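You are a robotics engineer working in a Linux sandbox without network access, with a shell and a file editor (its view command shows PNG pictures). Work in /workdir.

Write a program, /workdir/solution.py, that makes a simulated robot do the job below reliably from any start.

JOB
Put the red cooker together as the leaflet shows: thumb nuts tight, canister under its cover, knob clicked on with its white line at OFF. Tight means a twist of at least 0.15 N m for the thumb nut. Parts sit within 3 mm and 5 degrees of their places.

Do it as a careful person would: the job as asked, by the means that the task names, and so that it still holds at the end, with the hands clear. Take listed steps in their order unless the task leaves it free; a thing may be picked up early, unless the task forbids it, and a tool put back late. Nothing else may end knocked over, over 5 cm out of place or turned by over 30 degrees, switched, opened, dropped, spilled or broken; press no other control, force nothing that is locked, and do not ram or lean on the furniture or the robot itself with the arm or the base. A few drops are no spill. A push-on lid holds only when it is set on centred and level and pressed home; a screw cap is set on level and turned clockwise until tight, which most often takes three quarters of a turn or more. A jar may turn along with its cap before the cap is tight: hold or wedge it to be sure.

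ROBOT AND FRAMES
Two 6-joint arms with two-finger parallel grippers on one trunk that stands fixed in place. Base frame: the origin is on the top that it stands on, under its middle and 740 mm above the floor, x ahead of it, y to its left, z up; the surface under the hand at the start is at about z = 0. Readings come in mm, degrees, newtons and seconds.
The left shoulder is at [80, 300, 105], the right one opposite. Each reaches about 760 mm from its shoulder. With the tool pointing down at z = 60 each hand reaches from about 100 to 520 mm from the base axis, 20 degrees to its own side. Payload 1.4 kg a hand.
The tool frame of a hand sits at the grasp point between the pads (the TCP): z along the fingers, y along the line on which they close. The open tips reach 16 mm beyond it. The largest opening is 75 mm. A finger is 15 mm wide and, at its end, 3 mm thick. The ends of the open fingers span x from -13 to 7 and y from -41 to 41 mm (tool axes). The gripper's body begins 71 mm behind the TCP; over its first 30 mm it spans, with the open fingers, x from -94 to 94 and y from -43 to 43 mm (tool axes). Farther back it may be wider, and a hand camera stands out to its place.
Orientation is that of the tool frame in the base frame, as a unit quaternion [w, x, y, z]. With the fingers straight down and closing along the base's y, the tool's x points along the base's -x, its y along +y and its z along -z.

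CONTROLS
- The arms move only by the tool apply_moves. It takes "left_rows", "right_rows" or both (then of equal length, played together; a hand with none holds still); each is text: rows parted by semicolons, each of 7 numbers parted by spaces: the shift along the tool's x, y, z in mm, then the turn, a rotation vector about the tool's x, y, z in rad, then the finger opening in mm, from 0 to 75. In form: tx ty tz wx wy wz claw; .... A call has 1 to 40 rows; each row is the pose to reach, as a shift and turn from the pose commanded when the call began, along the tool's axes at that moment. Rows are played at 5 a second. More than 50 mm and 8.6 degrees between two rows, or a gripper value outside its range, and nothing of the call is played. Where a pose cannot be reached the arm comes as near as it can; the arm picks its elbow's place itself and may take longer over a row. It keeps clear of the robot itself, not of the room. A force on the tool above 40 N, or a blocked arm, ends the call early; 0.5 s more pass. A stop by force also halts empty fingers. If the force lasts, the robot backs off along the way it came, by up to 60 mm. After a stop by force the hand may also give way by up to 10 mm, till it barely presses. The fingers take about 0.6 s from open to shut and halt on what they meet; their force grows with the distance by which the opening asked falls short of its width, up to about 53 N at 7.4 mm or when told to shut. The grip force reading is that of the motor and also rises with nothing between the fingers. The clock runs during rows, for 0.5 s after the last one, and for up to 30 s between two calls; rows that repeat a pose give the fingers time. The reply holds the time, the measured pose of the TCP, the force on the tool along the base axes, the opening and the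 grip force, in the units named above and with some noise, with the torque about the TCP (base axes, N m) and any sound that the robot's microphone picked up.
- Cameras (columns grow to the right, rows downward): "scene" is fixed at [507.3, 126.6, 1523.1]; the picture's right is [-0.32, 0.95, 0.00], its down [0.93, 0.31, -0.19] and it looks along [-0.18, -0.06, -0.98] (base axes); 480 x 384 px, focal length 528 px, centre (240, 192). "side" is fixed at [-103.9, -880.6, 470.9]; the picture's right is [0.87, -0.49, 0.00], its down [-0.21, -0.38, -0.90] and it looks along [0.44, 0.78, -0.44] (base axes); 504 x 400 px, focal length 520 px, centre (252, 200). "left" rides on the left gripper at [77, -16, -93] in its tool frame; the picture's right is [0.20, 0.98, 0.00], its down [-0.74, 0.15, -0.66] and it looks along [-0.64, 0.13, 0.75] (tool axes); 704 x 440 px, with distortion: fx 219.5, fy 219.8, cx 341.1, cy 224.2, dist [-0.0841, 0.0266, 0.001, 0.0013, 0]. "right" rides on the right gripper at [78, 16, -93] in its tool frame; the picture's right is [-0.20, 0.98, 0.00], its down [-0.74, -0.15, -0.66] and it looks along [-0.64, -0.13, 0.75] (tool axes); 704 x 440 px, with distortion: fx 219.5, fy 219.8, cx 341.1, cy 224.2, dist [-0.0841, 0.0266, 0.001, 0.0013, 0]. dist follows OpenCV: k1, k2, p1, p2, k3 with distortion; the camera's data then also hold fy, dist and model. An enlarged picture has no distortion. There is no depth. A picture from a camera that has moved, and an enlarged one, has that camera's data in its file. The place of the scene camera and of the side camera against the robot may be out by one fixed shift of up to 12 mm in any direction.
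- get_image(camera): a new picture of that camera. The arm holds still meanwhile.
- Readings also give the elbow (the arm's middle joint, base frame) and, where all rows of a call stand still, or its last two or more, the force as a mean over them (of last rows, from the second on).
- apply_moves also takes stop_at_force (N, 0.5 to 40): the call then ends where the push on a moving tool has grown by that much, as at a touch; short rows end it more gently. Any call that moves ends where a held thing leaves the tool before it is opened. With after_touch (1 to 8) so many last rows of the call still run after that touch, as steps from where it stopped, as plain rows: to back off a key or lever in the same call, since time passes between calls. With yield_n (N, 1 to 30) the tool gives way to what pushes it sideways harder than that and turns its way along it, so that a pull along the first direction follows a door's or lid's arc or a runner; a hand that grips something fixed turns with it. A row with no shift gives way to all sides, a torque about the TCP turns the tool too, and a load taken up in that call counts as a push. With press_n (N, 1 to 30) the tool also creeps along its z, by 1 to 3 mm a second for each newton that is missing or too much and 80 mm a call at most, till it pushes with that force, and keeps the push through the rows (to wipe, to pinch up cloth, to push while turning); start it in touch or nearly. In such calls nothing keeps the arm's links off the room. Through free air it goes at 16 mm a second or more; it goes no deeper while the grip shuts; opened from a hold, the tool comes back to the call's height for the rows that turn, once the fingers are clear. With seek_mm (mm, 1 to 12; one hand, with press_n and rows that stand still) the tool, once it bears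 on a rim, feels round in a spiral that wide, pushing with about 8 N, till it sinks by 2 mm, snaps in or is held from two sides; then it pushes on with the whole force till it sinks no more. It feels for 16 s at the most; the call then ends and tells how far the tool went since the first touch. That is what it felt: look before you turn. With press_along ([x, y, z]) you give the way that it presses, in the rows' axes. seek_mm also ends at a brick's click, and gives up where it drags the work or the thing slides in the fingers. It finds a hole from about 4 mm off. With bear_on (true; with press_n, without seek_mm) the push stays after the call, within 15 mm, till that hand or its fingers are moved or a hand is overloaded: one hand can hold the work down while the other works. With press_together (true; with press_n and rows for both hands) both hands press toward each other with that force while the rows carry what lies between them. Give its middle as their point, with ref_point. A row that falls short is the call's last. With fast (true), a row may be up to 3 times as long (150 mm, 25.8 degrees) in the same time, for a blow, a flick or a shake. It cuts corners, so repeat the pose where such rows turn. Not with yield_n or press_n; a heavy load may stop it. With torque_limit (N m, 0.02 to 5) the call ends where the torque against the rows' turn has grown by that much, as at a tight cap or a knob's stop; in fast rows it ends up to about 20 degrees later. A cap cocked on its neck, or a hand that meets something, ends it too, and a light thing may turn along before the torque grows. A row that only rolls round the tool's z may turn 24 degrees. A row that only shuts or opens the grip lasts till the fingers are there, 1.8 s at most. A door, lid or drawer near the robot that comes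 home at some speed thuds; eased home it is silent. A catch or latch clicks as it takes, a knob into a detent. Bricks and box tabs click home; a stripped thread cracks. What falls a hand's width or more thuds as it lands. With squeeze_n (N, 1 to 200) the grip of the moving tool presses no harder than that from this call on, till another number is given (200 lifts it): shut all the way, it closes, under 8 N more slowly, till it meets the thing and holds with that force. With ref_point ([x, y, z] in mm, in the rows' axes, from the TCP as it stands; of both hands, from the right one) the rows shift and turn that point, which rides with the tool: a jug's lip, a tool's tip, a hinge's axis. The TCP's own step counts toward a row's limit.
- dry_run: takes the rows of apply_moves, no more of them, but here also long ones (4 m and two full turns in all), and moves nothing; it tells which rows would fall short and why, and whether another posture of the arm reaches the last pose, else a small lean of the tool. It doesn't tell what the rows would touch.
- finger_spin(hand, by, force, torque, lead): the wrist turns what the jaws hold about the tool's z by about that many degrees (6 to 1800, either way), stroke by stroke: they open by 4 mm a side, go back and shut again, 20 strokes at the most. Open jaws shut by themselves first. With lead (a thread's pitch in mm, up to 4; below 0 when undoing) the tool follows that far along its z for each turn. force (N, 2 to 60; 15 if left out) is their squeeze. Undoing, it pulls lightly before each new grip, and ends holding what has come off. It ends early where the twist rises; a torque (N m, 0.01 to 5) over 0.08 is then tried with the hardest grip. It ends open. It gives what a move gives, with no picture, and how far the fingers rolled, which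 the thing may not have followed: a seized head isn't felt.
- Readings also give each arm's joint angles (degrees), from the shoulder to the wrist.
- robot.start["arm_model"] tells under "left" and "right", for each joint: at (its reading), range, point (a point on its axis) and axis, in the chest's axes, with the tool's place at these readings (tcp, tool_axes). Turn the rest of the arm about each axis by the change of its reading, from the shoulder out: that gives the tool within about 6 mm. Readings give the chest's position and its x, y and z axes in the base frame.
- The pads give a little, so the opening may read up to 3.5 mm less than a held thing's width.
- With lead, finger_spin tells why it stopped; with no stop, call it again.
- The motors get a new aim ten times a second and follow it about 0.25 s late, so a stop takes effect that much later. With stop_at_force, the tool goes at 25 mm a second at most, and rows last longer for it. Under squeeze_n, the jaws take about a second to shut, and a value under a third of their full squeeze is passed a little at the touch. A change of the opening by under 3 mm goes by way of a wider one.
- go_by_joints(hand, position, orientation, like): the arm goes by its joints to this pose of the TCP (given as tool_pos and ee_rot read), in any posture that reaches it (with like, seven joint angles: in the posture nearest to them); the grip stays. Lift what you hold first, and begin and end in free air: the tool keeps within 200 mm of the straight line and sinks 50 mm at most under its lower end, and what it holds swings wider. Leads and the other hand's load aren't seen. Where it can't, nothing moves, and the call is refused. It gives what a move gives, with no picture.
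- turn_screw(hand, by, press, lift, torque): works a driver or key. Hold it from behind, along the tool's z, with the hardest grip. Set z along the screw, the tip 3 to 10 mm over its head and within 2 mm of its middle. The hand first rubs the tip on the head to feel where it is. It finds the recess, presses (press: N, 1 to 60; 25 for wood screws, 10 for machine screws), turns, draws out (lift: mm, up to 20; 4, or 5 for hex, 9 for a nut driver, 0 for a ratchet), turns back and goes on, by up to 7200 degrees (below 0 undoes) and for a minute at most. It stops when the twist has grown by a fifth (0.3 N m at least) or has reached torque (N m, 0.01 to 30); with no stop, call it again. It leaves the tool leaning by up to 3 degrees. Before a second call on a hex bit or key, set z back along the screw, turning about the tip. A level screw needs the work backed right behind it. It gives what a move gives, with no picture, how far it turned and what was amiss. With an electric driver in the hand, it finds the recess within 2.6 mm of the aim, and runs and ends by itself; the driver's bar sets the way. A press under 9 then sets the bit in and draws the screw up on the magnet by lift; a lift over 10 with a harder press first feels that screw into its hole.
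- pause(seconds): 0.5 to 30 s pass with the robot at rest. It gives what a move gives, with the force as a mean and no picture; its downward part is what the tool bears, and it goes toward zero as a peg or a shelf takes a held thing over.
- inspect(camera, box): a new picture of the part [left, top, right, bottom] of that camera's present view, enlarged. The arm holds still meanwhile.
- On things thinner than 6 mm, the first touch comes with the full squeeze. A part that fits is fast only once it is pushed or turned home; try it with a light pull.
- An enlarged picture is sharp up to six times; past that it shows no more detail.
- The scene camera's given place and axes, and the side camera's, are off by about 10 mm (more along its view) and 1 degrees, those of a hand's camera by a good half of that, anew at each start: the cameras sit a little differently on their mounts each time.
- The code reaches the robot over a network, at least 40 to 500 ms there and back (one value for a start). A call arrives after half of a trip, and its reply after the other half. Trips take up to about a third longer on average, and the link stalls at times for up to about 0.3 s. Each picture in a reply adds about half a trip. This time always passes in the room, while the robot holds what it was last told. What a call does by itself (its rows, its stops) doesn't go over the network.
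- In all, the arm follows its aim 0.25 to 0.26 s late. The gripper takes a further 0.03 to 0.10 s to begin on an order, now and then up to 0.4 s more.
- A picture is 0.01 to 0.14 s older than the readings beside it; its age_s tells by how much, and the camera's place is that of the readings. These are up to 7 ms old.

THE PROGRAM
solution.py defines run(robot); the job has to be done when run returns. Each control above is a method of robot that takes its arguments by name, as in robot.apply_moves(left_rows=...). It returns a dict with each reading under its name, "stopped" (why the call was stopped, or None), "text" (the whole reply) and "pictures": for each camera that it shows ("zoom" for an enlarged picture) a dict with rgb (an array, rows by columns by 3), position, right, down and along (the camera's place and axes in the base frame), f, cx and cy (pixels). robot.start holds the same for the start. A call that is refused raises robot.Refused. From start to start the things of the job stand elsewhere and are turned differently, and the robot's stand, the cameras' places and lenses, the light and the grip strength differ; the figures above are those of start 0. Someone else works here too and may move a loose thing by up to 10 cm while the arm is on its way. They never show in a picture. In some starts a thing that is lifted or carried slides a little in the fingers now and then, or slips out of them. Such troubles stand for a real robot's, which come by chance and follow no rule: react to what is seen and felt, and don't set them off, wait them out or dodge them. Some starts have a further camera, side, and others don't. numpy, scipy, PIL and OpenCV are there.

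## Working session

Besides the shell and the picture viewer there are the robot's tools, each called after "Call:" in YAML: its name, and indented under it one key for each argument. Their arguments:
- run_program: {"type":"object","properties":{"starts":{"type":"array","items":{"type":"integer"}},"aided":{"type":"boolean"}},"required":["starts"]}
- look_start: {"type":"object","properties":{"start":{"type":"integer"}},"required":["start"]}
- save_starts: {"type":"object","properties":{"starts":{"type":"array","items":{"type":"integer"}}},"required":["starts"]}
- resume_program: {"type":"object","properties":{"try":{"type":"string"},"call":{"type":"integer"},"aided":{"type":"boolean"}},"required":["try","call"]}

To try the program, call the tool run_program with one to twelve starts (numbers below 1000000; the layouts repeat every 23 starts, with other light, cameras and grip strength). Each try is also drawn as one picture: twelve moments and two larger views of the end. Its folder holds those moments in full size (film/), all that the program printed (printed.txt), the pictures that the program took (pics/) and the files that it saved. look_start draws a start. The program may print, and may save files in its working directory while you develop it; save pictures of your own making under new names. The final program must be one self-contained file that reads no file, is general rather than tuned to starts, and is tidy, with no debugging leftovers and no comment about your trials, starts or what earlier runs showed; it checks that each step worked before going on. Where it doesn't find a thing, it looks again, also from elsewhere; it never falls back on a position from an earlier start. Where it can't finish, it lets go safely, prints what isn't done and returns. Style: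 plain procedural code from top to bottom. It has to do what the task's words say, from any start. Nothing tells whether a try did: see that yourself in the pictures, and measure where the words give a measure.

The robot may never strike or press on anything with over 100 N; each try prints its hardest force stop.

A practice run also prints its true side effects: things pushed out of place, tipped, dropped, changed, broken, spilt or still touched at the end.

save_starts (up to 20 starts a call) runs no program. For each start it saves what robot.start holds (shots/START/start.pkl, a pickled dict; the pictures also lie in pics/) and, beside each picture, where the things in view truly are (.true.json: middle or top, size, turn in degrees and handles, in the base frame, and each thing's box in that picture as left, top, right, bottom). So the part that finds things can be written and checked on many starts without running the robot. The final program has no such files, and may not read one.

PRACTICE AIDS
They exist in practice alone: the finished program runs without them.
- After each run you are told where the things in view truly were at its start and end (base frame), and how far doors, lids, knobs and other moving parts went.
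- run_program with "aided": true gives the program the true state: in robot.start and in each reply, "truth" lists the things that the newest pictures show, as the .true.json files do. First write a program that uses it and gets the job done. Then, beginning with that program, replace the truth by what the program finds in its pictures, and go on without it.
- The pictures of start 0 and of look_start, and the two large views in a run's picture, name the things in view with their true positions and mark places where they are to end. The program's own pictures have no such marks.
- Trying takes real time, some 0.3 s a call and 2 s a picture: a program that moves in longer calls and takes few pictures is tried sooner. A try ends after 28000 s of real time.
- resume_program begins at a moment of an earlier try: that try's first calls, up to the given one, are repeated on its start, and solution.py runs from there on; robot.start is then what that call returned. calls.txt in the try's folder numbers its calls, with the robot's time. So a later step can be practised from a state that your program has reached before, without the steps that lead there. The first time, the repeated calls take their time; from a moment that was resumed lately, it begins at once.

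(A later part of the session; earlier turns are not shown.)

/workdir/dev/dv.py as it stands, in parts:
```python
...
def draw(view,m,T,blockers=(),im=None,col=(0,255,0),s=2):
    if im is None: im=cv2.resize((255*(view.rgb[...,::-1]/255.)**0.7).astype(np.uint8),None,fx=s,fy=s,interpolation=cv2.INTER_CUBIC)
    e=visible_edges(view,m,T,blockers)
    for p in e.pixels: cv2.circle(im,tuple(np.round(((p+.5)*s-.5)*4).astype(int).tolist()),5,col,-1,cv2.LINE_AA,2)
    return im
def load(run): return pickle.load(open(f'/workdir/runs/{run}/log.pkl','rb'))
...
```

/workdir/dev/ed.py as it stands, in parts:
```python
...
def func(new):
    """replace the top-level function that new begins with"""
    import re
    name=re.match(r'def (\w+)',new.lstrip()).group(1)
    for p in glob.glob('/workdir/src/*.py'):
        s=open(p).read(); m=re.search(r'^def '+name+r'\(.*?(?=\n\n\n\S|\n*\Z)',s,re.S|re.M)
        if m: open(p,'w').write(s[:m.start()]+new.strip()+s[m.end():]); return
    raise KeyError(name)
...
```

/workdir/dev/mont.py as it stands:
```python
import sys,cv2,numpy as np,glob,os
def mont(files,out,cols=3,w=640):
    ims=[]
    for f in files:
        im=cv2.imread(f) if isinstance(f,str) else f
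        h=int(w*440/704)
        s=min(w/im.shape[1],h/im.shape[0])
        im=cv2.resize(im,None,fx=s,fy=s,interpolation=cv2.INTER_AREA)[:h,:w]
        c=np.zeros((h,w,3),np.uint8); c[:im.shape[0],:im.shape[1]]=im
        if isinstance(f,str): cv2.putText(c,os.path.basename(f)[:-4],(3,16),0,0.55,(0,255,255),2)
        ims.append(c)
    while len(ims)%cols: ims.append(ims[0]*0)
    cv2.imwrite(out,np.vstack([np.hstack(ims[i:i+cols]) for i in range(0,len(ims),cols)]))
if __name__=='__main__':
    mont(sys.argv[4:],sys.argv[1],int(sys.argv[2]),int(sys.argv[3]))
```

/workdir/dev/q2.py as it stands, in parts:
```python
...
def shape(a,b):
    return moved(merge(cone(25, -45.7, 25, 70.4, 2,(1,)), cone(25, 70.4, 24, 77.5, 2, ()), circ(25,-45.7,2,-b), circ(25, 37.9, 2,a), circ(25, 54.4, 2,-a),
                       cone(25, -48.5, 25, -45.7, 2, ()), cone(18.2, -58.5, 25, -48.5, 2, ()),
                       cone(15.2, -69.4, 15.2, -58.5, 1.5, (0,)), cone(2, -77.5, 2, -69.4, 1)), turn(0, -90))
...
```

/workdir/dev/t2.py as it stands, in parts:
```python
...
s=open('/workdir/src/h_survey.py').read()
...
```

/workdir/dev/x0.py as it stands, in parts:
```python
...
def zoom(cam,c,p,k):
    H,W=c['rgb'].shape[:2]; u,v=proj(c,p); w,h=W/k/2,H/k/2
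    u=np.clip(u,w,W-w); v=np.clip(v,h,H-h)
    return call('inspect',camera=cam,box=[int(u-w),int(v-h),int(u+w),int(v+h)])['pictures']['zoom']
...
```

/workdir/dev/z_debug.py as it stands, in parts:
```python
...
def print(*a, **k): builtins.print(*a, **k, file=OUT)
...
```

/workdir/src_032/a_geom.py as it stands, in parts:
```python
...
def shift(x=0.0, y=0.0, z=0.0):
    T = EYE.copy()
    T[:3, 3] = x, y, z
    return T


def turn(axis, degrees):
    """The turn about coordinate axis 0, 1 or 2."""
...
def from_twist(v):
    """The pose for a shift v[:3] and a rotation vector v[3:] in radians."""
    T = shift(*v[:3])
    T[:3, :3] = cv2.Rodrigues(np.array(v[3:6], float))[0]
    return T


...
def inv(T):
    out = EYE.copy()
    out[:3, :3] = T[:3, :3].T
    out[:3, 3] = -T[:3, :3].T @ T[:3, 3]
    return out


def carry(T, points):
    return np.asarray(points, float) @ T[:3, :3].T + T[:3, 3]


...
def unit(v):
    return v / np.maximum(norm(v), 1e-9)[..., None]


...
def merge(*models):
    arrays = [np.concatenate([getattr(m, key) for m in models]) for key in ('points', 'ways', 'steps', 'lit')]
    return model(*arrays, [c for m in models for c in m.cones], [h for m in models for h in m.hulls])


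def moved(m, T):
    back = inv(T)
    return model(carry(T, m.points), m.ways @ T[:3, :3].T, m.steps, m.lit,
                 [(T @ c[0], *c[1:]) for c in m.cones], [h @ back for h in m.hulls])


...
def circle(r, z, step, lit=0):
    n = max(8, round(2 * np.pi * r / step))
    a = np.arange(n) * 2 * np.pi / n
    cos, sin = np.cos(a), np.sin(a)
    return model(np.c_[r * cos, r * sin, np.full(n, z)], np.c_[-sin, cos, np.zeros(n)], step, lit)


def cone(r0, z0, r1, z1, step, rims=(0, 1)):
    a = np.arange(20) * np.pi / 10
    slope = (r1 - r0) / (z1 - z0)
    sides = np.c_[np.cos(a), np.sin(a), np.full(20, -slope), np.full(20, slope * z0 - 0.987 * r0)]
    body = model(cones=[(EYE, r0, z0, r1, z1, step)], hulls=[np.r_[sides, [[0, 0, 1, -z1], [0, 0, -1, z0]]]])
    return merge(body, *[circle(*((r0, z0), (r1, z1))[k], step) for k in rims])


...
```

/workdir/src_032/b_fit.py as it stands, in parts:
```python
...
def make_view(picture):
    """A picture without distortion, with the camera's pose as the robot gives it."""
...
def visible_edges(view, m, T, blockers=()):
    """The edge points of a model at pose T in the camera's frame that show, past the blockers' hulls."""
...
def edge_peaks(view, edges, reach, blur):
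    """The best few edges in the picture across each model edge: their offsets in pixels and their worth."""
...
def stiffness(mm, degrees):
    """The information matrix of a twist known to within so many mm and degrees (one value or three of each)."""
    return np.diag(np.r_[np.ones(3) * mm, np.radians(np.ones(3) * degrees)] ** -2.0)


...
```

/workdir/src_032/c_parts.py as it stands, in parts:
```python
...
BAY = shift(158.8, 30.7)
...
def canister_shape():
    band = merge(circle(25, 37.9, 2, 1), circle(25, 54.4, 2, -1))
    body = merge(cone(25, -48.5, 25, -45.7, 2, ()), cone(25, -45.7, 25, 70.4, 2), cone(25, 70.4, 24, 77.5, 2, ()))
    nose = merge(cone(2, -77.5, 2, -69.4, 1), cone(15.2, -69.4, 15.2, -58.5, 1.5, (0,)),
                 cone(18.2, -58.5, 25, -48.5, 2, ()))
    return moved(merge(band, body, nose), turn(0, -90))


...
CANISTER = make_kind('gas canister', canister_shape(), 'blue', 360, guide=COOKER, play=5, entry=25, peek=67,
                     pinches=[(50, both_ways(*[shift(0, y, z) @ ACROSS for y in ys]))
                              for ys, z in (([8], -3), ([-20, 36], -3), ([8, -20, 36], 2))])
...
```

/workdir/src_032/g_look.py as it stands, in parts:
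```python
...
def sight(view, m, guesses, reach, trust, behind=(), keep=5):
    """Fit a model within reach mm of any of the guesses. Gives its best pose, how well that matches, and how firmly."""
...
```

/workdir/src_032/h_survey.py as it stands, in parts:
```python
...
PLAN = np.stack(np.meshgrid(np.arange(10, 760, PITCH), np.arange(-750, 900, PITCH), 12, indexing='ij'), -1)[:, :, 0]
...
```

```bash
cd /workdir/dev; cat > p59.py <<'E'
from dv import *
import re
out=[]
for d in sorted(sum([glob.glob('/workdir/runs/%s_*'%r) for r in sys.argv[1:]],[])):
    txt=open(d+'/dev.txt').read()
    a=re.findall(r'\[(\d+)\] PLAN gas canister',txt); b=re.findall(r'\[(\d+)\] PLAN canister cover',txt)
    if not a or not b: continue
    L=pickle.load(open(d+'/log.pkl','rb'))
    Z=sorted(glob.glob(d+'/pics/*zoom.png'),key=lambda s:int(s.split('/')[-1].split('_')[0])); C=[e[0] for e in L if e[1]=='inspect' and 'refused' not in e[3]]; Z=dict(zip(C,Z[-len(C):]))
    for e in L:
        if e[1]=='inspect' and int(a[0])<e[0]<=int(b[0]):
            fits=[x for x in L if x[0]==e[0] and x[1]=='fit' and x[2] in('look_at','look_in_hand','sits')]
            if not fits: continue
            f=max(fits,key=lambda x:x[3]['score'])
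            out.append((d[-12:],e[0],f[2],f[3]['score'],f[3]['seen'],Z[e[0]],e[3]['pictures']['zoom']))
pickle.dump(out,open('../tmp/can.pkl','wb'))
for o in out:
    if o[2]=='look_at': print(o[0],o[1],o[2],'%.2f'%o[3],inv(o[4])[:3,3].round())
E
python3 p59.py 031 035 | head -80
```

```text
031_start136 880 look_at 0.62 [-18. -93. 134.]
031_start136 883 look_at 0.65 [-17. -98. 107.]
031_start141 631 look_at 0.77 [-24. -77. 119.]
031_start141 634 look_at 0.69 [-18. -82.  85.]
031_start142 775 look_at 0.66 [-10. -81. 140.]
031_start142 778 look_at 0.66 [-10. -89. 109.]
031_start142 809 look_at 0.66 [  9. -85. 148.]
031_start142 813 look_at 0.67 [ 16. -88. 119.]
031_start144 872 look_at 0.56 [-15. -70. 148.]
031_start144 874 look_at 0.57 [-17. -71. 117.]
031_start148 813 look_at 0.64 [-18. -84. 154.]
031_start148 817 look_at 0.62 [-17. -85. 123.]
031_start150 908 look_at 0.63 [-20. -67. 134.]
031_start150 911 look_at 0.61 [-20. -70. 107.]
031_start151 777 look_at 0.64 [-19. -96. 130.]
031_start151 780 look_at 0.65 [ -14. -102.   99.]
031_start153 917 look_at 0.65 [-16. -97. 128.]
031_start153 920 look_at 0.66 [-17. -95. 102.]
031_start155 746 look_at 0.64 [-22. -74. 160.]
031_start155 749 look_at 0.58 [-20. -80. 124.]
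031_start157 780 look_at 0.66 [ -14. -102.  141.]
031_start157 782 look_at 0.69 [ -13. -105.  114.]
031_start160 711 look_at 0.66 [-18. -86. 121.]
031_start160 713 look_at 0.68 [-15. -93.  99.]
035_start154 732 look_at 0.65 [-18. -74. 155.]
035_start154 735 look_at 0.64 [-13. -83. 124.]
035_start162 726 look_at 0.60 [  9. -91. 132.]
035_start162 729 look_at 0.61 [ 11. -93. 103.]
035_start164 646 look_at 0.73 [-22. -82. 125.]
035_start164 648 look_at 0.66 [-15. -88.  93.]
035_start168 705 look_at 0.56 [ 12. -91. 141.]
035_start168 709 look_at 0.57 [ 15. -87. 117.]
035_start169 826 look_at 0.65 [-15. -87. 133.]
035_start169 828 look_at 0.65 [-13. -92. 102.]
035_start169 858 look_at 0.60 [-23.  85. 146.]
035_start169 860 look_at 0.59 [-19.  87. 122.]
035_start173 799 look_at 0.60 [-26. -86. 154.]
035_start173 802 look_at 0.60 [-25. -92. 127.]
035_start174 756 look_at 0.64 [-16. -88. 130.]
035_start174 759 look_at 0.66 [-15. -90. 100.]
035_start178 826 look_at 0.71 [ -9. -69. 144.]
035_start178 828 look_at 0.72 [ -5. -73. 113.]
035_start189 771 look_at 0.53 [-21. -77. 143.]
035_start189 773 look_at 0.56 [-16. -86. 105.]
035_start189 804 look_at 0.62 [-15. 112. 132.]
035_start189 807 look_at 0.60 [-17. 110. 107.]
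035_start211 752 look_at 0.64 [-20. -92. 135.]
035_start211 755 look_at 0.66 [-18. -99. 112.]
035_start211 782 look_at 0.72 [ 26. -87. 142.]
035_start211 785 look_at 0.70 [ 22. -87. 112.]
035_start216 725 look_at 0.72 [ -6. -65. 146.]
035_start216 727 look_at 0.72 [ -6. -69. 113.]
035_start218 703 look_at 0.67 [-20. -75. 163.]
035_start218 706 look_at 0.64 [-18. -81. 123.]
035_start218 736 look_at 0.66 [ 23. -91. 134.]
035_start218 738 look_at 0.63 [ 17. -91. 102.]
```

```bash
cd /workdir/dev; cat > p60.py <<'E'
from dv import *
O=pickle.load(open('../tmp/can.pkl','rb'))
ims=[]
extra=moved(merge(circle(23.5,77.5,2),circle(25,76,2)),turn(0,-90))
for o in O:
    if (o[0][-3:],o[1]) in (('169',858),('189',804),('178',826),('216',725)):
        v=make_view(dict(o[6],rgb=cv2.imread(o[5])[...,::-1]))
        im=draw(v,CANISTER.shape,o[4]); extra.hulls=CANISTER.shape.hulls
        ims.append(draw(v,extra,o[4],im=im,col=(0,255,255)))
mont(ims,'/workdir/tmp/a.png',2,950)
E
python3 p60.py
```

```text
(no output)
```

View /workdir/tmp/a.png

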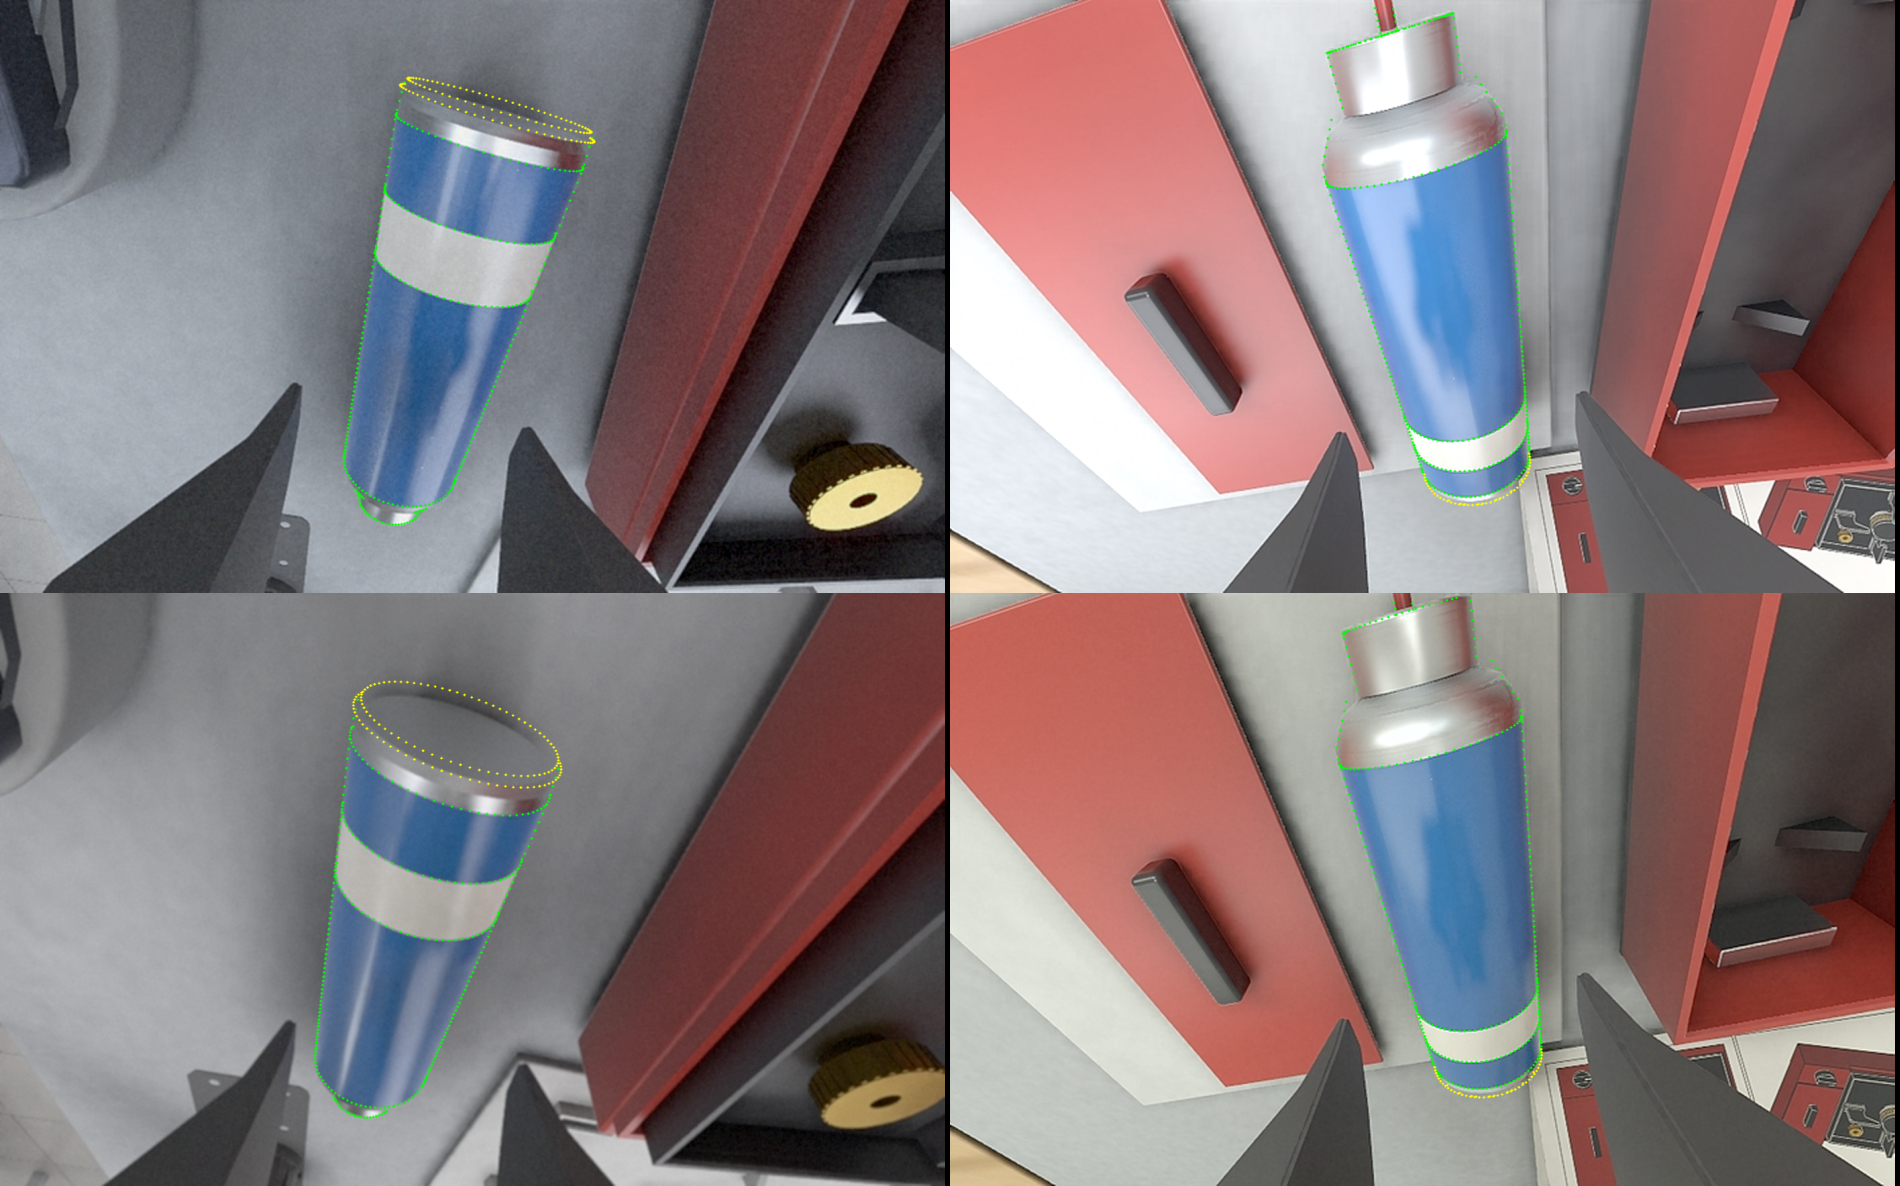

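```bash
cd /workdir/dev; python3 p59.py 029 030 031 035 >/dev/null; cat > p61.py <<'E'
from dv import *
O=pickle.load(open('../tmp/can.pkl','rb'))
rear=[o for o in O if inv(o[4])[1,3]>0 and o[3]>.5]; front=[o for o in O if inv(o[4])[1,3]<0 and o[3]>.62]
print(len(rear),len(front))
O=rear[:40]+front[::max(1,len(front)//45)]
P=dict(R=25.,Rb=25.,y0=-45.7,b0=37.9,b1=54.4,y1=70.4,re=23.,ye=75.,rc=15.2,c0=-69.4,c1=-58.5,rs=2.,tip=-77.5)
FIX=['R','c0']
F=[('c','R','y0',0),('c','Rb','b0',1),('c','Rb','b1',-1),('c','R','y1',0),('c','re','ye',0),('c','rc','c0',0),('c','rc','c1',0),('c','rs','tip',0),('s','R','y0','y1'),('s','rc','c0','c1'),('s','rs','tip','c0')]
K=list(P); X=turn(0,-90)
V=[]
for o in O:
    V.append([o,o[4].copy()])
def feats():
    hulls=moved(merge(cone(P['R'],P['y0']-3,P['R'],P['y1']+2.5,2),cone(P['R'],P['y1']+2.5,P['re'],P['ye'],2),cone(P['rc'],P['c0'],P['rc'],P['c1'],2),cone(P['rc'],P['c1'],P['R'],P['y0']-3,2),cone(P['rs'],P['tip'],P['rs'],P['c0'],1)),X).hulls
    out=[]
    for f in F:
        m=moved(circle(P[f[1]],P[f[2]],1 if P[f[1]]>5 else .4,f[3]) if f[0]=='c' else cone(P[f[1]],P[f[2]],P[f[1]],P[f[3]],1,()),X); m.hulls=hulls; out.append(m)
    return out
for reach in (6,4,3,2,2):
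    ms=feats(); A=np.zeros((len(K),)*2); b=np.zeros(len(K)); back=[]
    for v_ in V:
        o,T=v_; view=make_view(dict(o[6],rgb=cv2.imread(o[5])[...,::-1])); Js=[];W=[];M=[]
        for f,m in zip(F,ms):
            e=visible_edges(view,m,T)
            if len(e.points)<3: continue
            places,worth=edge_peaks(view,e,reach,1.2); votes=worth*np.exp(-.5*(places/(.5*reach))**2); tot=votes.sum(1)
            seen=carry(T,e.points); pull=view.f/seen[:,2:]*np.c_[e.normals,-(e.normals*seen[:,:2]).sum(1)/seen[:,2]]@T[:3,:3]
            J=np.zeros((len(seen),6+len(K))); J[:,:3]=pull; J[:,3:6]=np.cross(e.points,pull)
            J[:,6+K.index(f[1])]=(pull*unit(e.points*[1,0,1])).sum(1)
            if f[0]=='c': J[:,6+K.index(f[2])]=pull[:,1]
            Js.append(J); W.append(e.weights*tot/(tot+.25)); M.append((votes*places).sum(1)/(tot+1e-9))
        J,W,M=map(np.concatenate,(Js,W,M)); H=J.T@(J*W[:,None]); g=J.T@(W*M); Hi=np.linalg.inv(H[:6,:6]+stiffness(5,3))
        A+=H[6:,6:]-H[6:,:6]@Hi@H[:6,6:]; b+=g[6:]-H[6:,:6]@Hi@g[:6]; back.append((Hi,H[:6,6:],g[:6]))
    A+=np.diag([1e12 if k in FIX else 1 for k in K]); d=np.linalg.solve(A,b)
    for k,x in zip(K,d): P[k]+=x
    for v_,(Hi,B,g) in zip(V,back): v_[1]=v_[1]@from_twist(Hi@(g-B@d))
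    print({k:round(float(v),2) for k,v in P.items()})
s=155/(P['ye']-P['tip']); c=(P['ye']+P['tip'])/2
print(s,{k:round(float(v*s if k[0] in 'Rr' else (v-c)*s),2) for k,v in P.items()})
E
python3 p61.py
```

```text
54 193
{'R': 25.0, 'Rb': 24.94, 'y0': -45.69, 'b0': 38.69, 'b1': 55.57, 'y1': 71.74, 're': 22.86, 'ye': 76.88, 'rc': 15.14, 'c0': -69.4, 'c1': -57.68, 'rs': 1.88, 'tip': -77.58}
{'R': 25.0, 'Rb': 24.9, 'y0': -45.65, 'b0': 38.86, 'b1': 55.76, 'y1': 71.98, 're': 22.77, 'ye': 77.1, 'rc': 15.14, 'c0': -69.4, 'c1': -57.56, 'rs': 1.93, 'tip': -77.56}
{'R': 25.0, 'Rb': 24.89, 'y0': -45.63, 'b0': 38.76, 'b1': 55.64, 'y1': 71.85, 're': 22.72, 'ye': 76.93, 'rc': 15.17, 'c0': -69.4, 'c1': -57.56, 'rs': 1.95, 'tip': -77.54}
{'R': 25.0, 'Rb': 24.89, 'y0': -45.63, 'b0': 38.49, 'b1': 55.31, 'y1': 71.47, 're': 22.68, 'ye': 76.52, 'rc': 15.21, 'c0': -69.4, 'c1': -57.58, 'rs': 1.96, 'tip': -77.53}
{'R': 25.0, 'Rb': 24.9, 'y0': -45.64, 'b0': 38.38, 'b1': 55.18, 'y1': 71.31, 're': 22.66, 'ye': 76.35, 'rc': 15.23, 'c0': -69.4, 'c1': -57.59, 'rs': 1.96, 'tip': -77.53}
1.0073088500010086 {'R': 25.18, 'Rb': 25.08, 'y0': -45.38, 'b0': 39.25, 'b1': 56.18, 'y1': 72.43, 're': 22.83, 'ye': 77.5, 'rc': 15.34, 'c0': -69.32, 'c1': -57.42, 'rs': 1.98, 'tip': -77.5}
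```

```bash
cd /workdir; cat src/h_survey.py; grep -n CANISTER src/*.py | cut -c1-170
```

```text
# ---------------------------------------------------------------- finding the parts

PITCH = 3.0
PLAN = np.stack(np.meshgrid(np.arange(10, 760, PITCH), np.arange(-750, 900, PITCH), 12, indexing='ij'), -1)[:, :, 0]
PARTS = [PAN, COVER, CANISTER, RING, NUT, CAP, PRONG, KNOB, BASE]
SCOUTING = [np.array([bearing, *bend, 90, roll]) for bend, roll in
            (((-25, 95, 82), 0.0), ((15, 45, 82), 0.0), ((-5, 95, 82), 110.0), ((-5, 95, 82), -110.0))
            for bearing in (-60, 0, 60)]


def plan_index(points):
    index = ((points[:, :2] - PLAN[0, 0, :2]) / PITCH).round().astype(int)
    return tuple(np.clip(index, 0, np.array(PLAN.shape[:2]) - 1).T)


def blurred(layer, mm):
    return cv2.GaussianBlur(layer.astype(np.float32), (0, 0), mm / PITCH)


def table_colour(rgb):
    grey = rgb[np.ptp(rgb, axis=-1) < 0.25 * rgb.max(-1)]
    return np.percentile(grey, 60, axis=0) + 1 if len(grey) else np.full(3, 170.0)


def plan_view(view):
    """The picture laid onto the table's plan, in shares of the table's colour, and where the plan is in plain sight."""
    seen = carry(inv(view.T), PLAN)
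    pixels = project(view, seen)
    rgb = cv2.remap(view.rgb, pixels.astype(np.float32), None, cv2.INTER_LINEAR, borderMode=cv2.BORDER_REPLICATE)
    shown = (pixels > 0).all(-1) & (pixels < view.size).all(-1) & (norm(seen) < 2 * view.T[2, 3])
    shown[shown] = ~hidden(view.screens, seen[shown], np.zeros(3))
    if cell.cooker:
        shown &= abs(PLAN[..., 1] - cell.middle) < 620
        shown[shown] = ~hidden(merge(leaflet(), footings()).hulls, PLAN[shown] - [0, 0, 8], view.T[:3, 3])
    return rgb / table_colour(rgb[shown]), shown


def painted(rgb, paint):
    """How surely each pixel has this paint, from 0 to 1."""
    r, g, b = np.moveaxis(rgb + 0.02, -1, 0)
    brightest, darkest = np.max([r, g, b], 0), np.min([r, g, b], 0)
    grey = darkest / brightest - 0.7
    excess = {'red': np.minimum(r - g, 2 * (r - 2 * g + b)) / r - 0.08,
              'brass': np.minimum(g - b, 2 * (2 * g - r - b)) / g - 0.1,
              'blue': (b - r) / b - 0.18,
              'black': np.minimum(0.85 - brightest, 2 * grey) * 0.6,
              'steel': np.minimum(brightest - 0.5, grey)}[paint]
    return np.clip(excess / 0.15, 0, 1).astype(np.float32)


def clues(rgb, shown, kind):
    """Points of the plan where a patch has a part's paint and size, the likeliest first."""
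    layer = painted(rgb, kind.paint)
    if kind.paint == 'steel':
        light = rgb.mean(-1)
        layer = np.minimum(10 * abs(blurred(light, 2) - blurred(light, 5)), 1) * cv2.erode(layer, np.ones((3, 3)))
    if kind.radius < 50:
        stripes = [cv2.morphologyEx(cv2.dilate(layer, np.ones(thick)), cv2.MORPH_OPEN, np.ones(long))
                   for thick, long in (((1, 3), (35, 1)), ((3, 1), (1, 35)))]
        patches = cv2.morphologyEx(layer, cv2.MORPH_OPEN, cv2.getStructuringElement(cv2.MORPH_ELLIPSE, (27, 27)))
        layer = np.maximum(layer - np.maximum(patches, 0.8 * np.max(stripes, 0)), 0)
    heat = blurred(layer * shown, (0.28 if kind is PRONG else 0.45) * kind.radius)
    peaks = (heat >= cv2.dilate(heat, np.ones((9, 9)))) & (heat > 0.06)
    return PLAN[peaks][np.argsort(-heat[peaks])]


def paint_share(view, kind, T):
    outline = cv2.convexHull(project(view, carry(inv(view.T) @ T, kind.corners)).astype(np.int32))
    inside = cv2.fillConvexPoly(np.zeros(view.rgb.shape[:2], np.uint8), outline, 1) > 0
    return painted(view.rgb[inside] / table_colour(view.rgb[~inside]), kind.paint).sum() / max(inside.sum(), 1)


def identify(arm, kind, clue):
    """Fit a part in each way it can lie to an enlarged picture of the clue. Gives score and pose of the best proven."""
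    eye = eye_of(arm)[:3, 3]

    def on_ray(point, z):
        return eye + (point - eye) * (z - eye[2]) / (point[2] - eye[2])

    ground = FLOOR if over_cooker(on_ray(clue, 75)) else 0 if kind is COOKER else BOARD / 2
    view = snap(arm, clue[None], 1.3 * kind.radius + 15)
    reach, found = 0.3 * kind.radius + 9, []
    for rest in kind.rests:
        m = moved(showing(kind, rest), rest)
        start = shift(*on_ray(clue, ground + m.points[:, 2].mean())[:2], ground)
        yaws = np.arange(0, kind.period if tilt_of(rest) < 1 else 360, 15 if kind.radius < 35 else 7.5)
        lean = 8 if kind.radius < 35 else 1.5
        trust = stiffness((reach, reach, reach / 3), (lean, lean, 10))
        fit = sight(view, m, [start @ turn(2, a) for a in yaws], reach, trust, keep=6)
        T = shift(*on_ray(fit.T[:3, 3], np.clip(fit.T[2, 3], ground - 4, ground + 8))) @ turn(2, yaw_of(fit.T)) @ rest
        if kind is PAN:
            T = T @ inv(fit.T) @ by_holes(view, fit.T)
        screened = hidden(view.screens, carry(inv(view.T) @ T, kind.shape.points), np.zeros(3)).mean()
        if screened < 0.5 and paint_share(view, kind, T) > 0.25:
            score = fit.score - 0.05 * (tilt_of(rest) > 1) - 0.12 * (screened > 0.25 and kind.radius < 50)
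            found.append(((score - kind.proof) * fit.length, score, T))
    return max(found, key=lambda f: f[0], default=(0.0, 0.0, EYE))[1:]


def missing(kind):
    return kind.count - sum(thing.kind is kind for thing in cell.things)


def search(arm, kinds, on_cooker=False):
    """Look over all that a camera shows for the things that are missing, and note where the table is bare."""
    view = whole_view(arm)
    rgb, shown = plan_view(view)
    light = blurred(rgb.mean(-1), 4)
    cell.bare |= shown & (np.hypot(*np.gradient(light)) < 0.02) & (painted(rgb, 'steel') > 0.5) & (light > 0.65)

    def strike_off(thing):
        outline = wrapped(placed_balls(thing.T, np.c_[thing.kind.corners, np.full(len(thing.kind.corners), 5)]))
        shown[shown] = ~hidden(outline.hulls, PLAN[shown] - [0, 0, 6], view.T[:3, 3])

    for thing in cell.things:
        if not (on_cooker and (thing.kind is COOKER or thing.kind is PAN and thing.place is not None)):
            strike_off(thing)
    for kind in filter(missing, kinds):
        for clue in clues(rgb, shown, kind)[:3 if kind.radius > 50 else 7 + missing(kind)]:
            doubted = not arm and any(t.kind is kind and norm((middle_of(t) - clue)[:2]) < 15 for t in cell.doubted)
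            if missing(kind) and shown[plan_index(clue[None])][0] and not doubted:
                score, T = identify(arm, kind, clue)
                if score > kind.proof and all(norm(middle_of(t) - carry(T, kind.middle)) > 20 for t in cell.things):
                    cell.things.append(make_thing(kind, T))
                    strike_off(cell.things[-1])


def in_shade(arm, q, points):
    """Which points an arm in this posture hides from the scene camera, or nearly."""
    limbs = merge(*map(wrapped, body_at(arm, q, arm.open_hand)))
    return hidden(hulls_at(limbs, EYE, 15), points, cell.scene[:3, 3])


def make_way(arm, points):
    """Move an arm so that it hides as few of the points as may be, without crossing the other."""
    hand, packed = bulk(arm), obstacles()

    def free(q):
        T = pose_at(arm, q)
        apart = arm.side * (T - tool(other(arm)))[1, 3]
        return 170 < T[2, 3] < 420 and apart > 150 and min(room(arm, q, hand, packed)) > 35

    postures = list(filter(free, cell.random.uniform([-95, -45, 30, 20, 90, 0], [80, 55, 130, 82, 90, 0], (2000, 6))))
    if postures:
        travel(arm, min(postures, key=lambda q: in_shade(arm, q, points).sum()), 40)


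def clear_view(points):
    """Have an arm make way if it hides many of the points."""
    for arm in cell.arms:
        if in_shade(arm, arm.read, points).mean() > 0.35:
            make_way(arm, points)


def find_cooker():
    """Look for the cooker with the arms folded in several ways, and kept from hiding the middle of the table."""
    cell.things, cell.cooker, cell.middle, cell.foot = [], None, 0.0, 500.0
    ahead = PLAN[(abs(PLAN[..., :2] - [340, 50]) < [190, 250]).all(-1)][::53] + 40 * UP
    for bearing in 0, 40, -20:
        for arm in cell.arms:
            park(arm, [bearing])
        clear_view(ahead)
        search(None, [COOKER])
        if cell.things:
            cell.cooker, cell.middle = cell.things[0], middle_of(cell.things[0])[1]
            cell.foot = np.clip(carry(cell.cooker.T, COOKER.corners)[:, 0].max() + 15, 500, 530)
            return
    raise Setback('the cooker is not to be seen')


def cooker_picture(border):
    """The scene camera's picture of the cooker, with the arms out of the way."""
    park_both()
    clear_view(carry(cell.cooker.T, COOKER.shape.points[::10]))
    return snap(None, carry(cell.cooker.T, COOKER.corners), border)


def find_leaflet():
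    corners = np.array([(0, -210, 1), (193, -210, 265), (193, 210, 265), (0, 210, 1)])
    card = merge(*[line(a, b, 6) for a, b in zip(corners, np.roll(corners, 1, 0))])
    fit = sight(whole_view(None), card, [shift(530, cell.middle)], 70, stiffness((50, 50, 1), 0.2))
    if fit.score > 0.35:
        cell.middle = fit.T[1, 3]


def follow_cooker():
    """See with the scene camera whether the cooker has been moved."""
    view, m = cooker_picture(60), assembly()
    trust = stiffness((100, 100, 1), (0.5, 0.5, 10))
    still = sight(view, m, [cell.cooker.T], 3, trust, keep=1)
    gone = sight(view, m, [cell.cooker.T @ turn(2, a) for a in range(-20, 21, 2)], 110, trust)
    fit = gone if gone.score > still.score + 0.03 else still
    ways = carry(fit.T, COOKER.corners) - carry(cell.cooker.T, COOKER.corners)
    if fit.score > 0.35 and norm(ways[:, :2]).max() > 5:
        set_cooker(fit.T)


def review(arm, thing):
    """Work out anew, with a hand's camera, how a loose thing lies. Forget it if it is not there."""
    score, T = identify(arm, thing.kind, middle_of(thing))
    thing.looks += 1
    if score > thing.kind.proof and thing.looks < 4:
        thing.T = T
    else:
        forget(thing)
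        cell.doubted.append(thing)


def examine(thing):
    """Take the nearer hand's camera to a loose thing and review it."""
    arm = cell.arms[int(middle_of(thing)[1] < 0)]
    for q in cell.random.permutation(lookouts(arm, carry(thing.T, thing.kind.corners), 3))[:1]:
        park(other(arm))
        travel(arm, q, 40)
        review(arm, thing)


def survey(kinds, closely=True):
    """Find the missing parts of these kinds: with the scene camera while the arms make way, then with the hands'."""
    follow_cooker()
    search(None, kinds)
    if mounted():
        search(None, kinds, on_cooker=True)
    unseen = PLAN[::6, ::6].reshape(-1, 3)
    for _ in range(3):
        if any(map(missing, kinds)):
            unseen = unseen[np.any([in_shade(arm, arm.read, unseen) for arm in cell.arms], 0)]
            for arm in cell.arms:
                make_way(arm, unseen)
            search(None, kinds)
    for postures in (SCOUTING[:6], SCOUTING[6:]) if closely else ():
        for arm in cell.arms:
            for q in postures + cell.random.uniform(-1, 1, (6, 6)) * [15, 3, 3, 0, 5, 5]:
                if not all(map(loose, kinds)) and min(room(arm, q, bulk(arm), obstacles(), alone=True)) > 20:
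                    park(other(arm))
                    travel(arm, q, 40)
                    search(arm, kinds, on_cooker=True)
    cell.doubted = []
src/c_parts.py:149:CANISTER = make_kind('gas canister', canister_shape(), 'blue', 360, guide=COOKER, play=5, entry=25, peek=67,
src/c_parts.py:163:         (CANISTER, [BAY @ shift(0, 0.3, 41)]),
src/h_survey.py:7:PARTS = [PAN, COVER, CANISTER, RING, NUT, CAP, PRONG, KNOB, BASE]
src/j_job.py:48:    if kind is CANISTER:
src/j_job.py:92:    arm.grip = inv(tool(arm)) @ (was @ unrolled(inv(was) @ fit.T) if kind is CANISTER else fit.T)
src/j_job.py:136:    D = unrolled(D) if kind is CANISTER else D
src/j_job.py:146:    limits = 2 if kind is CANISTER else 5, kind.proud + 1.1 if kind.proud else 0.55 * kind.entry, 6
src/j_job.py:267:    bias, forward = np.zeros(2), np.array([0, -4 * (kind is CANISTER)])
src/j_job.py:397:    rise(arm, 45 if kind is CANISTER else 28)
src/j_job.py:527:    cell.fixtures += [hulls_at(solid(rect(-28, 28, -55, 55), -37, -12), t.T)[0] for t in loose(CANISTER)]
```

```bash
cd /workdir/dev; python3 - <<'E'
from ed import *
func('c','canister_shape','''def canister_shape():
    band = merge(circle(25.1, 39.3, 2, 1), circle(25.1, 56.2, 2, -1))
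    body = merge(cone(25, -48, 25, -45.4, 2, ()), cone(25.15, -45.4, 25.15, 72.4, 2))
    foot = merge(cone(25, 72.4, 25, 75.4, 2, ()), cone(25, 75.4, 22.8, 77.5, 2, (1,)))
    nose = merge(cone(2, -77.5, 2, -69.3, 1), cone(15.3, -69.3, 15.3, -57.4, 1.5, (0,)),
                 cone(18.2, -57.4, 25, -48, 2, ()))
    return moved(merge(band, body, foot, nose), turn(0, -90))
''')
E
sed -n '/^def canister_shape/,/^def cover/p' ../src/c_parts.py
cat > p62.py <<'E'
exec(open('p58.py').read().split("    txt=open")[0].replace("for d in","R=[]\nfor d in")+'''
    txt=open(d+'/dev.txt').read()
    b=re.findall(r'\\[(\\d+)\\] PLAN canister cover',txt)
    if not b: continue
    n=max(e[0] for e in L if e[1]=='fit' and e[2]=='sits' and e[0]<=int(b[0]))
    Z=sorted(glob.glob(d+'/pics/*zoom.png'),key=lambda s:int(s.split('/')[-1].split('_')[0])); I=[e for e in L if e[1]=='inspect' and 'refused' not in e[3]]; Z=dict(zip([e[0] for e in I],Z[-len(I):])); I={e[0]:e for e in I}
    v=make_view(dict(I[n][3]['pictures']['zoom'],rgb=cv2.imread(Z[n])[...,::-1])); v.screens=[]
    w=make_view(dict(I[n-1][3]['pictures']['zoom'],rgb=cv2.imread(Z[n-1])[...,::-1]))
    ck=w.T@[e for e in L if e[0]==n-1 and e[1]=='fit'][0][3]['seen']
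    old=v.T@max([e[3] for e in L if e[0]==n and e[1]=='fit'],key=lambda f:f['score'])['seen']
    f=sight(v,CANISTER.shape,[old],3,stiffness(5,6),keep=1)
    true=carry(inv(C@BAY@shift(0,.3,41)),last['blue gas canister'][0]['centre'])
    print(d[-12:],'eye',inv(inv(v.T)@ck)[:3,3].round(),'true',true.round(1),'old',(inv(ck)@old)[:3,3].round(1),'new',(inv(ck)@f.T)[:3,3].round(1),'%.2f'%f.score)
    R.append(np.r_[inv(inv(v.T)@ck)[1,3]>0,(inv(ck)@old)[:3,3]-true,(inv(ck)@f.T)[:3,3]-true])
R=np.array(R)
for k in 0,1: print(R[R[:,0]==k].mean(0),R[R[:,0]==k].std(0))
''')
E
python3 p62.py 029 030 031 035
```

```text
def canister_shape():
    band = merge(circle(25, 37.9, 2, 1), circle(25, 54.4, 2, -1))
    body = merge(cone(25, -48.5, 25, -45.7, 2, ()), cone(25, -45.7, 25, 70.4, 2), cone(25, 70.4, 24, 77.5, 2, ()))
    nose = merge(cone(2, -77.5, 2, -69.4, 1), cone(15.2, -69.4, 15.2, -58.5, 1.5, (0,)),
                 cone(18.2, -58.5, 25, -48.5, 2, ()))
    return moved(merge(band, body, nose), turn(0, -90))


def cover_shape():
029_start104 eye [-17. -85. 138.] true [ 0. -1.  0.] old [-0.6 -1.6  1.7] new [-0.6 -1.6  1.7] 0.59
029_start108 eye [-13. -69. 123.] true [0.6 0.8 0. ] old [-0.8  0.8  1.7] new [-0.8  0.8  1.7] 0.69
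029_start109 eye [-15. -89. 144.] true [-0.5  1.7  0. ] old [-0.3  1.3  1.2] new [-0.3  1.3  1.2] 0.58
029_start111 eye [ -17. -106.  125.] true [0.8 0.1 0. ] old [ 0.1 -0.3  0.3] new [ 0.1 -0.3  0.3] 0.67
/029_start75 eye [-20. -88. 129.] true [ 1.3 -0.1  0. ] old [ 0.1 -0.5  0.6] new [ 0.1 -0.5  0.6] 0.67
/029_start79 eye [-18. -88. 139.] true [0.6 0.1 0. ] old [-0.2  0.   1.4] new [-0.2  0.   1.4] 0.57
/029_start84 eye [-10. -95. 127.] true [1.  0.7 0. ] old [-0.3  1.8  0.8] new [-0.3  1.8  0.8] 0.64
/029_start91 eye [ -9. -89. 123.] true [0.6 0.9 0. ] old [-0.   1.4 -0.1] new [-0.   1.4 -0.1] 0.70
/029_start97 eye [-21. 112. 129.] true [ 0.3 -3.3  0. ] old [-0.2 -2.2  1.5] new [-0.2 -2.2  1.5] 0.63
030_start100 eye [-10.  94. 132.] true [ 0. -3.  0.] old [-0.1 -0.7  1.3] new [-0.1 -0.7  1.4] 0.65
030_start115 eye [-12. -82. 139.] true [-0.3  1.7  0. ] old [-0.3  1.1  1.3] new [-0.3  1.1  1.4] 0.58
030_start116 eye [ 14. -92. 135.] true [-0.2  0.   0. ] old [-0.3 -1.   1.6] new [-0.3 -1.   1.8] 0.70
030_start122 eye [ 19. -99. 123.] true [ 0.5 -0.1  0. ] old [ 0.2 -0.2  0.4] new [ 0.2 -0.2  0.4] 0.58
030_start126 eye [ -23. -118.  123.] true [0.1 1.2 0. ] old [-0.2  0.9  1.2] new [-0.1  1.6  0.4] 0.60
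030_start129 eye [-12. -86. 142.] true [0.4 1.7 0. ] old [-0.4  0.8  1.5] new [-0.4  0.9  1.3] 0.57
030_start133 eye [ 13. -87. 137.] true [ 1.1 -2.   0. ] old [ 0.  -1.3  0.9] new [ 0.  -1.3  0.9] 0.65
030_start135 eye [ -8. -92. 128.] true [0.  1.2 0. ] old [0.1 1.1 0.4] new [0.1 1.1 0.4] 0.63
/030_start55 eye [-12. -77. 127.] true [-0.2 -1.9  0. ] old [-0.1 -1.1  0.5] new [-0.1 -1.2  0.6] 0.58
/030_start94 eye [-17. -85. 130.] true [ 0.8 -2.   0. ] old [ 0.  -1.5  0.3] new [ 0.  -1.5  0.3] 0.61
/030_start97 eye [-21. 114. 122.] true [-0.4 -1.5  0. ] old [-0.2 -0.1  1.8] new [-0.2 -0.1  1.7] 0.67
031_start136 eye [-18. -96. 131.] true [0.3 1.2 0. ] old [-0.5  1.6  1.3] new [-0.5  1.6  1.3] 0.59
031_start141 eye [-15. -78. 101.] true [0.1 0.7 0. ] old [-0.1  1.3  0.7] new [-0.1  1.3  0.7] 0.82
031_start142 eye [ 16. -93. 140.] true [0.5 1.4 0. ] old [0.2 0.4 0.8] new [0.2 0.5 0.8] 0.60
031_start144 eye [-17. -73. 124.] true [0.7 0.8 0. ] old [-0.2  0.3  0.8] new [-0.2  0.3  0.6] 0.58
031_start148 eye [-14. -89. 144.] true [0.3 0.9 0. ] old [-0.3  0.6  1.2] new [-0.3  0.6  1.3] 0.61
031_start150 eye [-19. -73. 121.] true [ 0.2 -1.   0. ] old [-0.5 -0.7  0.9] new [-0.5 -0.7  1. ] 0.60
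031_start151 eye [-16. -99. 115.] true [0.4 1.4 0. ] old [-0.7  0.8  1.4] new [-0.7  0.9  1.4] 0.62
031_start153 eye [-19. -93. 121.] true [0.1 1.3 0. ] old [-0.3  1.7  1.1] new [-0.3  1.9  0.7] 0.64
031_start155 eye [-21. -79. 144.] true [0.1 1.6 0. ] old [-0.4  0.9  1.3] new [-0.4  0.9  1.3] 0.61
031_start157 eye [ -12. -106.  129.] true [ 0.7 -0.1  0. ] old [0.2 0.4 0.3] new [0.2 0.4 0.2] 0.66
031_start160 eye [-13. -91. 116.] true [0.4 1.1 0. ] old [-0.7  0.8  1.7] new [-0.7  1.1  1.1] 0.61
035_start154 eye [-11. -89. 135.] true [ 0.6 -1.   0. ] old [-0.  -1.1  0.4] new [-0.  -1.1  0.4] 0.62
035_start162 eye [ 12. -91. 114.] true [-0.5  0.6  0. ] old [-0.4 -0.3  1.3] new [-0.4 -0.3  1.3] 0.63
035_start164 eye [-15. -80. 114.] true [-0.2  1.7  0. ] old [-0.7  1.2  1.4] new [-0.7  1.2  1.5] 0.82
035_start168 eye [ 15. -89. 125.] true [ 0.1 -2.   0. ] old [-0.  -1.8  0.4] new [-0.  -1.8  0.4] 0.58
035_start169 eye [-18.  85. 136.] true [ 0.4 -4.2  0. ] old [-0.4 -1.7  1.7] new [-0.4 -1.7  1.7] 0.65
035_start173 eye [-26. -93. 142.] true [0.1 1.4 0. ] old [-0.5  0.9  1.1] new [-0.5  0.9  1.1] 0.59
035_start174 eye [-15. -90. 117.] true [1.  0.6 0. ] old [-0.3  1.6  0.3] new [-0.3  1.6  0.3] 0.65
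035_start178 eye [ -7. -74. 131.] true [0.8 1.1 0. ] old [-0.7  0.9  1.5] new [-0.7  0.9  1.6] 0.69
035_start189 eye [-16. 109. 124.] true [-0.5 -1.9  0. ] old [-0.3 -1.2  1.6] new [-0.3 -1.2  1.5] 0.68
035_start211 eye [ 21. -83. 128.] true [0.6 1.2 0. ] old [0.  1.6 0.9] new [0.  1.6 0.9] 0.65
035_start216 eye [ -9. -72. 128.] true [ 0.1 -1.7  0. ] old [-0.7 -1.1  0.8] new [-0.7 -1.1  0.7] 0.72
035_start218 eye [ 19. -95. 123.] true [0.9 0.1 0. ] old [0.2 0.7 0.6] new [0.2 0.7 0.6] 0.61
[ 0.   -0.62 -0.05  0.94 -0.62 -0.02  0.89] [0.   0.43 0.56 0.47 0.43 0.57 0.48]
[ 1.   -0.19  1.62  1.57 -0.19  1.61  1.57] [0.   0.4  0.69 0.15 0.4  0.71 0.15]Traceback (most recent call last):
  File "<stdin>", line 2, in <module>
TypeError: func() takes 1 positional argument but 3 were given
```

```bash
cd /workdir/dev; cat ed.py; python3 - <<'E'
s=open('../src/c_parts.py').read()
i=s.index('def canister_shape'); j=s.index('def cover_shape')
s=s[:i]+'''def canister_shape():
    band = merge(circle(25.1, 39.3, 2, 1), circle(25.1, 56.2, 2, -1))
    body = merge(cone(25, -48, 25, -45.4, 2, ()), cone(25.15, -45.4, 25.15, 72.4, 2))
    foot = merge(cone(25, 72.4, 25, 75.4, 2, ()), cone(25, 75.4, 22.8, 77.5, 2, (1,)))
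    nose = merge(cone(2, -77.5, 2, -69.3, 1), cone(15.3, -69.3, 15.3, -57.4, 1.5, (0,)),
                 cone(18.2, -57.4, 25, -48, 2, ()))
    return moved(merge(band, body, foot, nose), turn(0, -90))


'''+s[j:]
open('../src/c_parts.py','w').write(s)
E
python3 p62.py 029 030 031 035 | grep -v 'eye \[ *[-0-9.]* *-'
```

```text
import glob
def _p(p): return glob.glob('/workdir/src/'+p+'_*.py')[0] if len(p)==1 else p
def sub(p,a,b):
    p=_p(p); s=open(p).read(); assert a in s,(p,a); open(p,'w').write(s.replace(a,b))
def between(p,a,b,new):
    p=_p(p); s=open(p).read(); i=s.index(a); j=s.index(b,i) if b else len(s); open(p,'w').write(s[:i]+new+s[j:])
def func(new):
    """replace the top-level function that new begins with"""
    import re
    name=re.match(r'def (\w+)',new.lstrip()).group(1)
    for p in glob.glob('/workdir/src/*.py'):
        s=open(p).read(); m=re.search(r'^def '+name+r'\(.*?(?=\n\n\n\S|\n*\Z)',s,re.S|re.M)
        if m: open(p,'w').write(s[:m.start()]+new.strip()+s[m.end():]); return
    raise KeyError(name)
def drop(name):
    import re
    for p in glob.glob('/workdir/src/*.py'):
        s=open(p).read(); m=re.search(r'^def '+name+r'\(.*?(\n\n\n(?=\S)|\Z)',s,re.S|re.M)
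        if m: open(p,'w').write((s[:m.start()]+s[m.end():]).rstrip()+'\n'); return
    raise KeyError(name)
[ 0.   -0.62 -0.05  0.94 -0.54 -0.05 -0.3 ] [0.   0.43 0.56 0.47 0.43 0.63 0.59]
[ 1.   -0.19  1.62  1.57 -0.04 -0.5   0.41] [0.   0.4  0.69 0.15 0.37 0.49 0.31]
```

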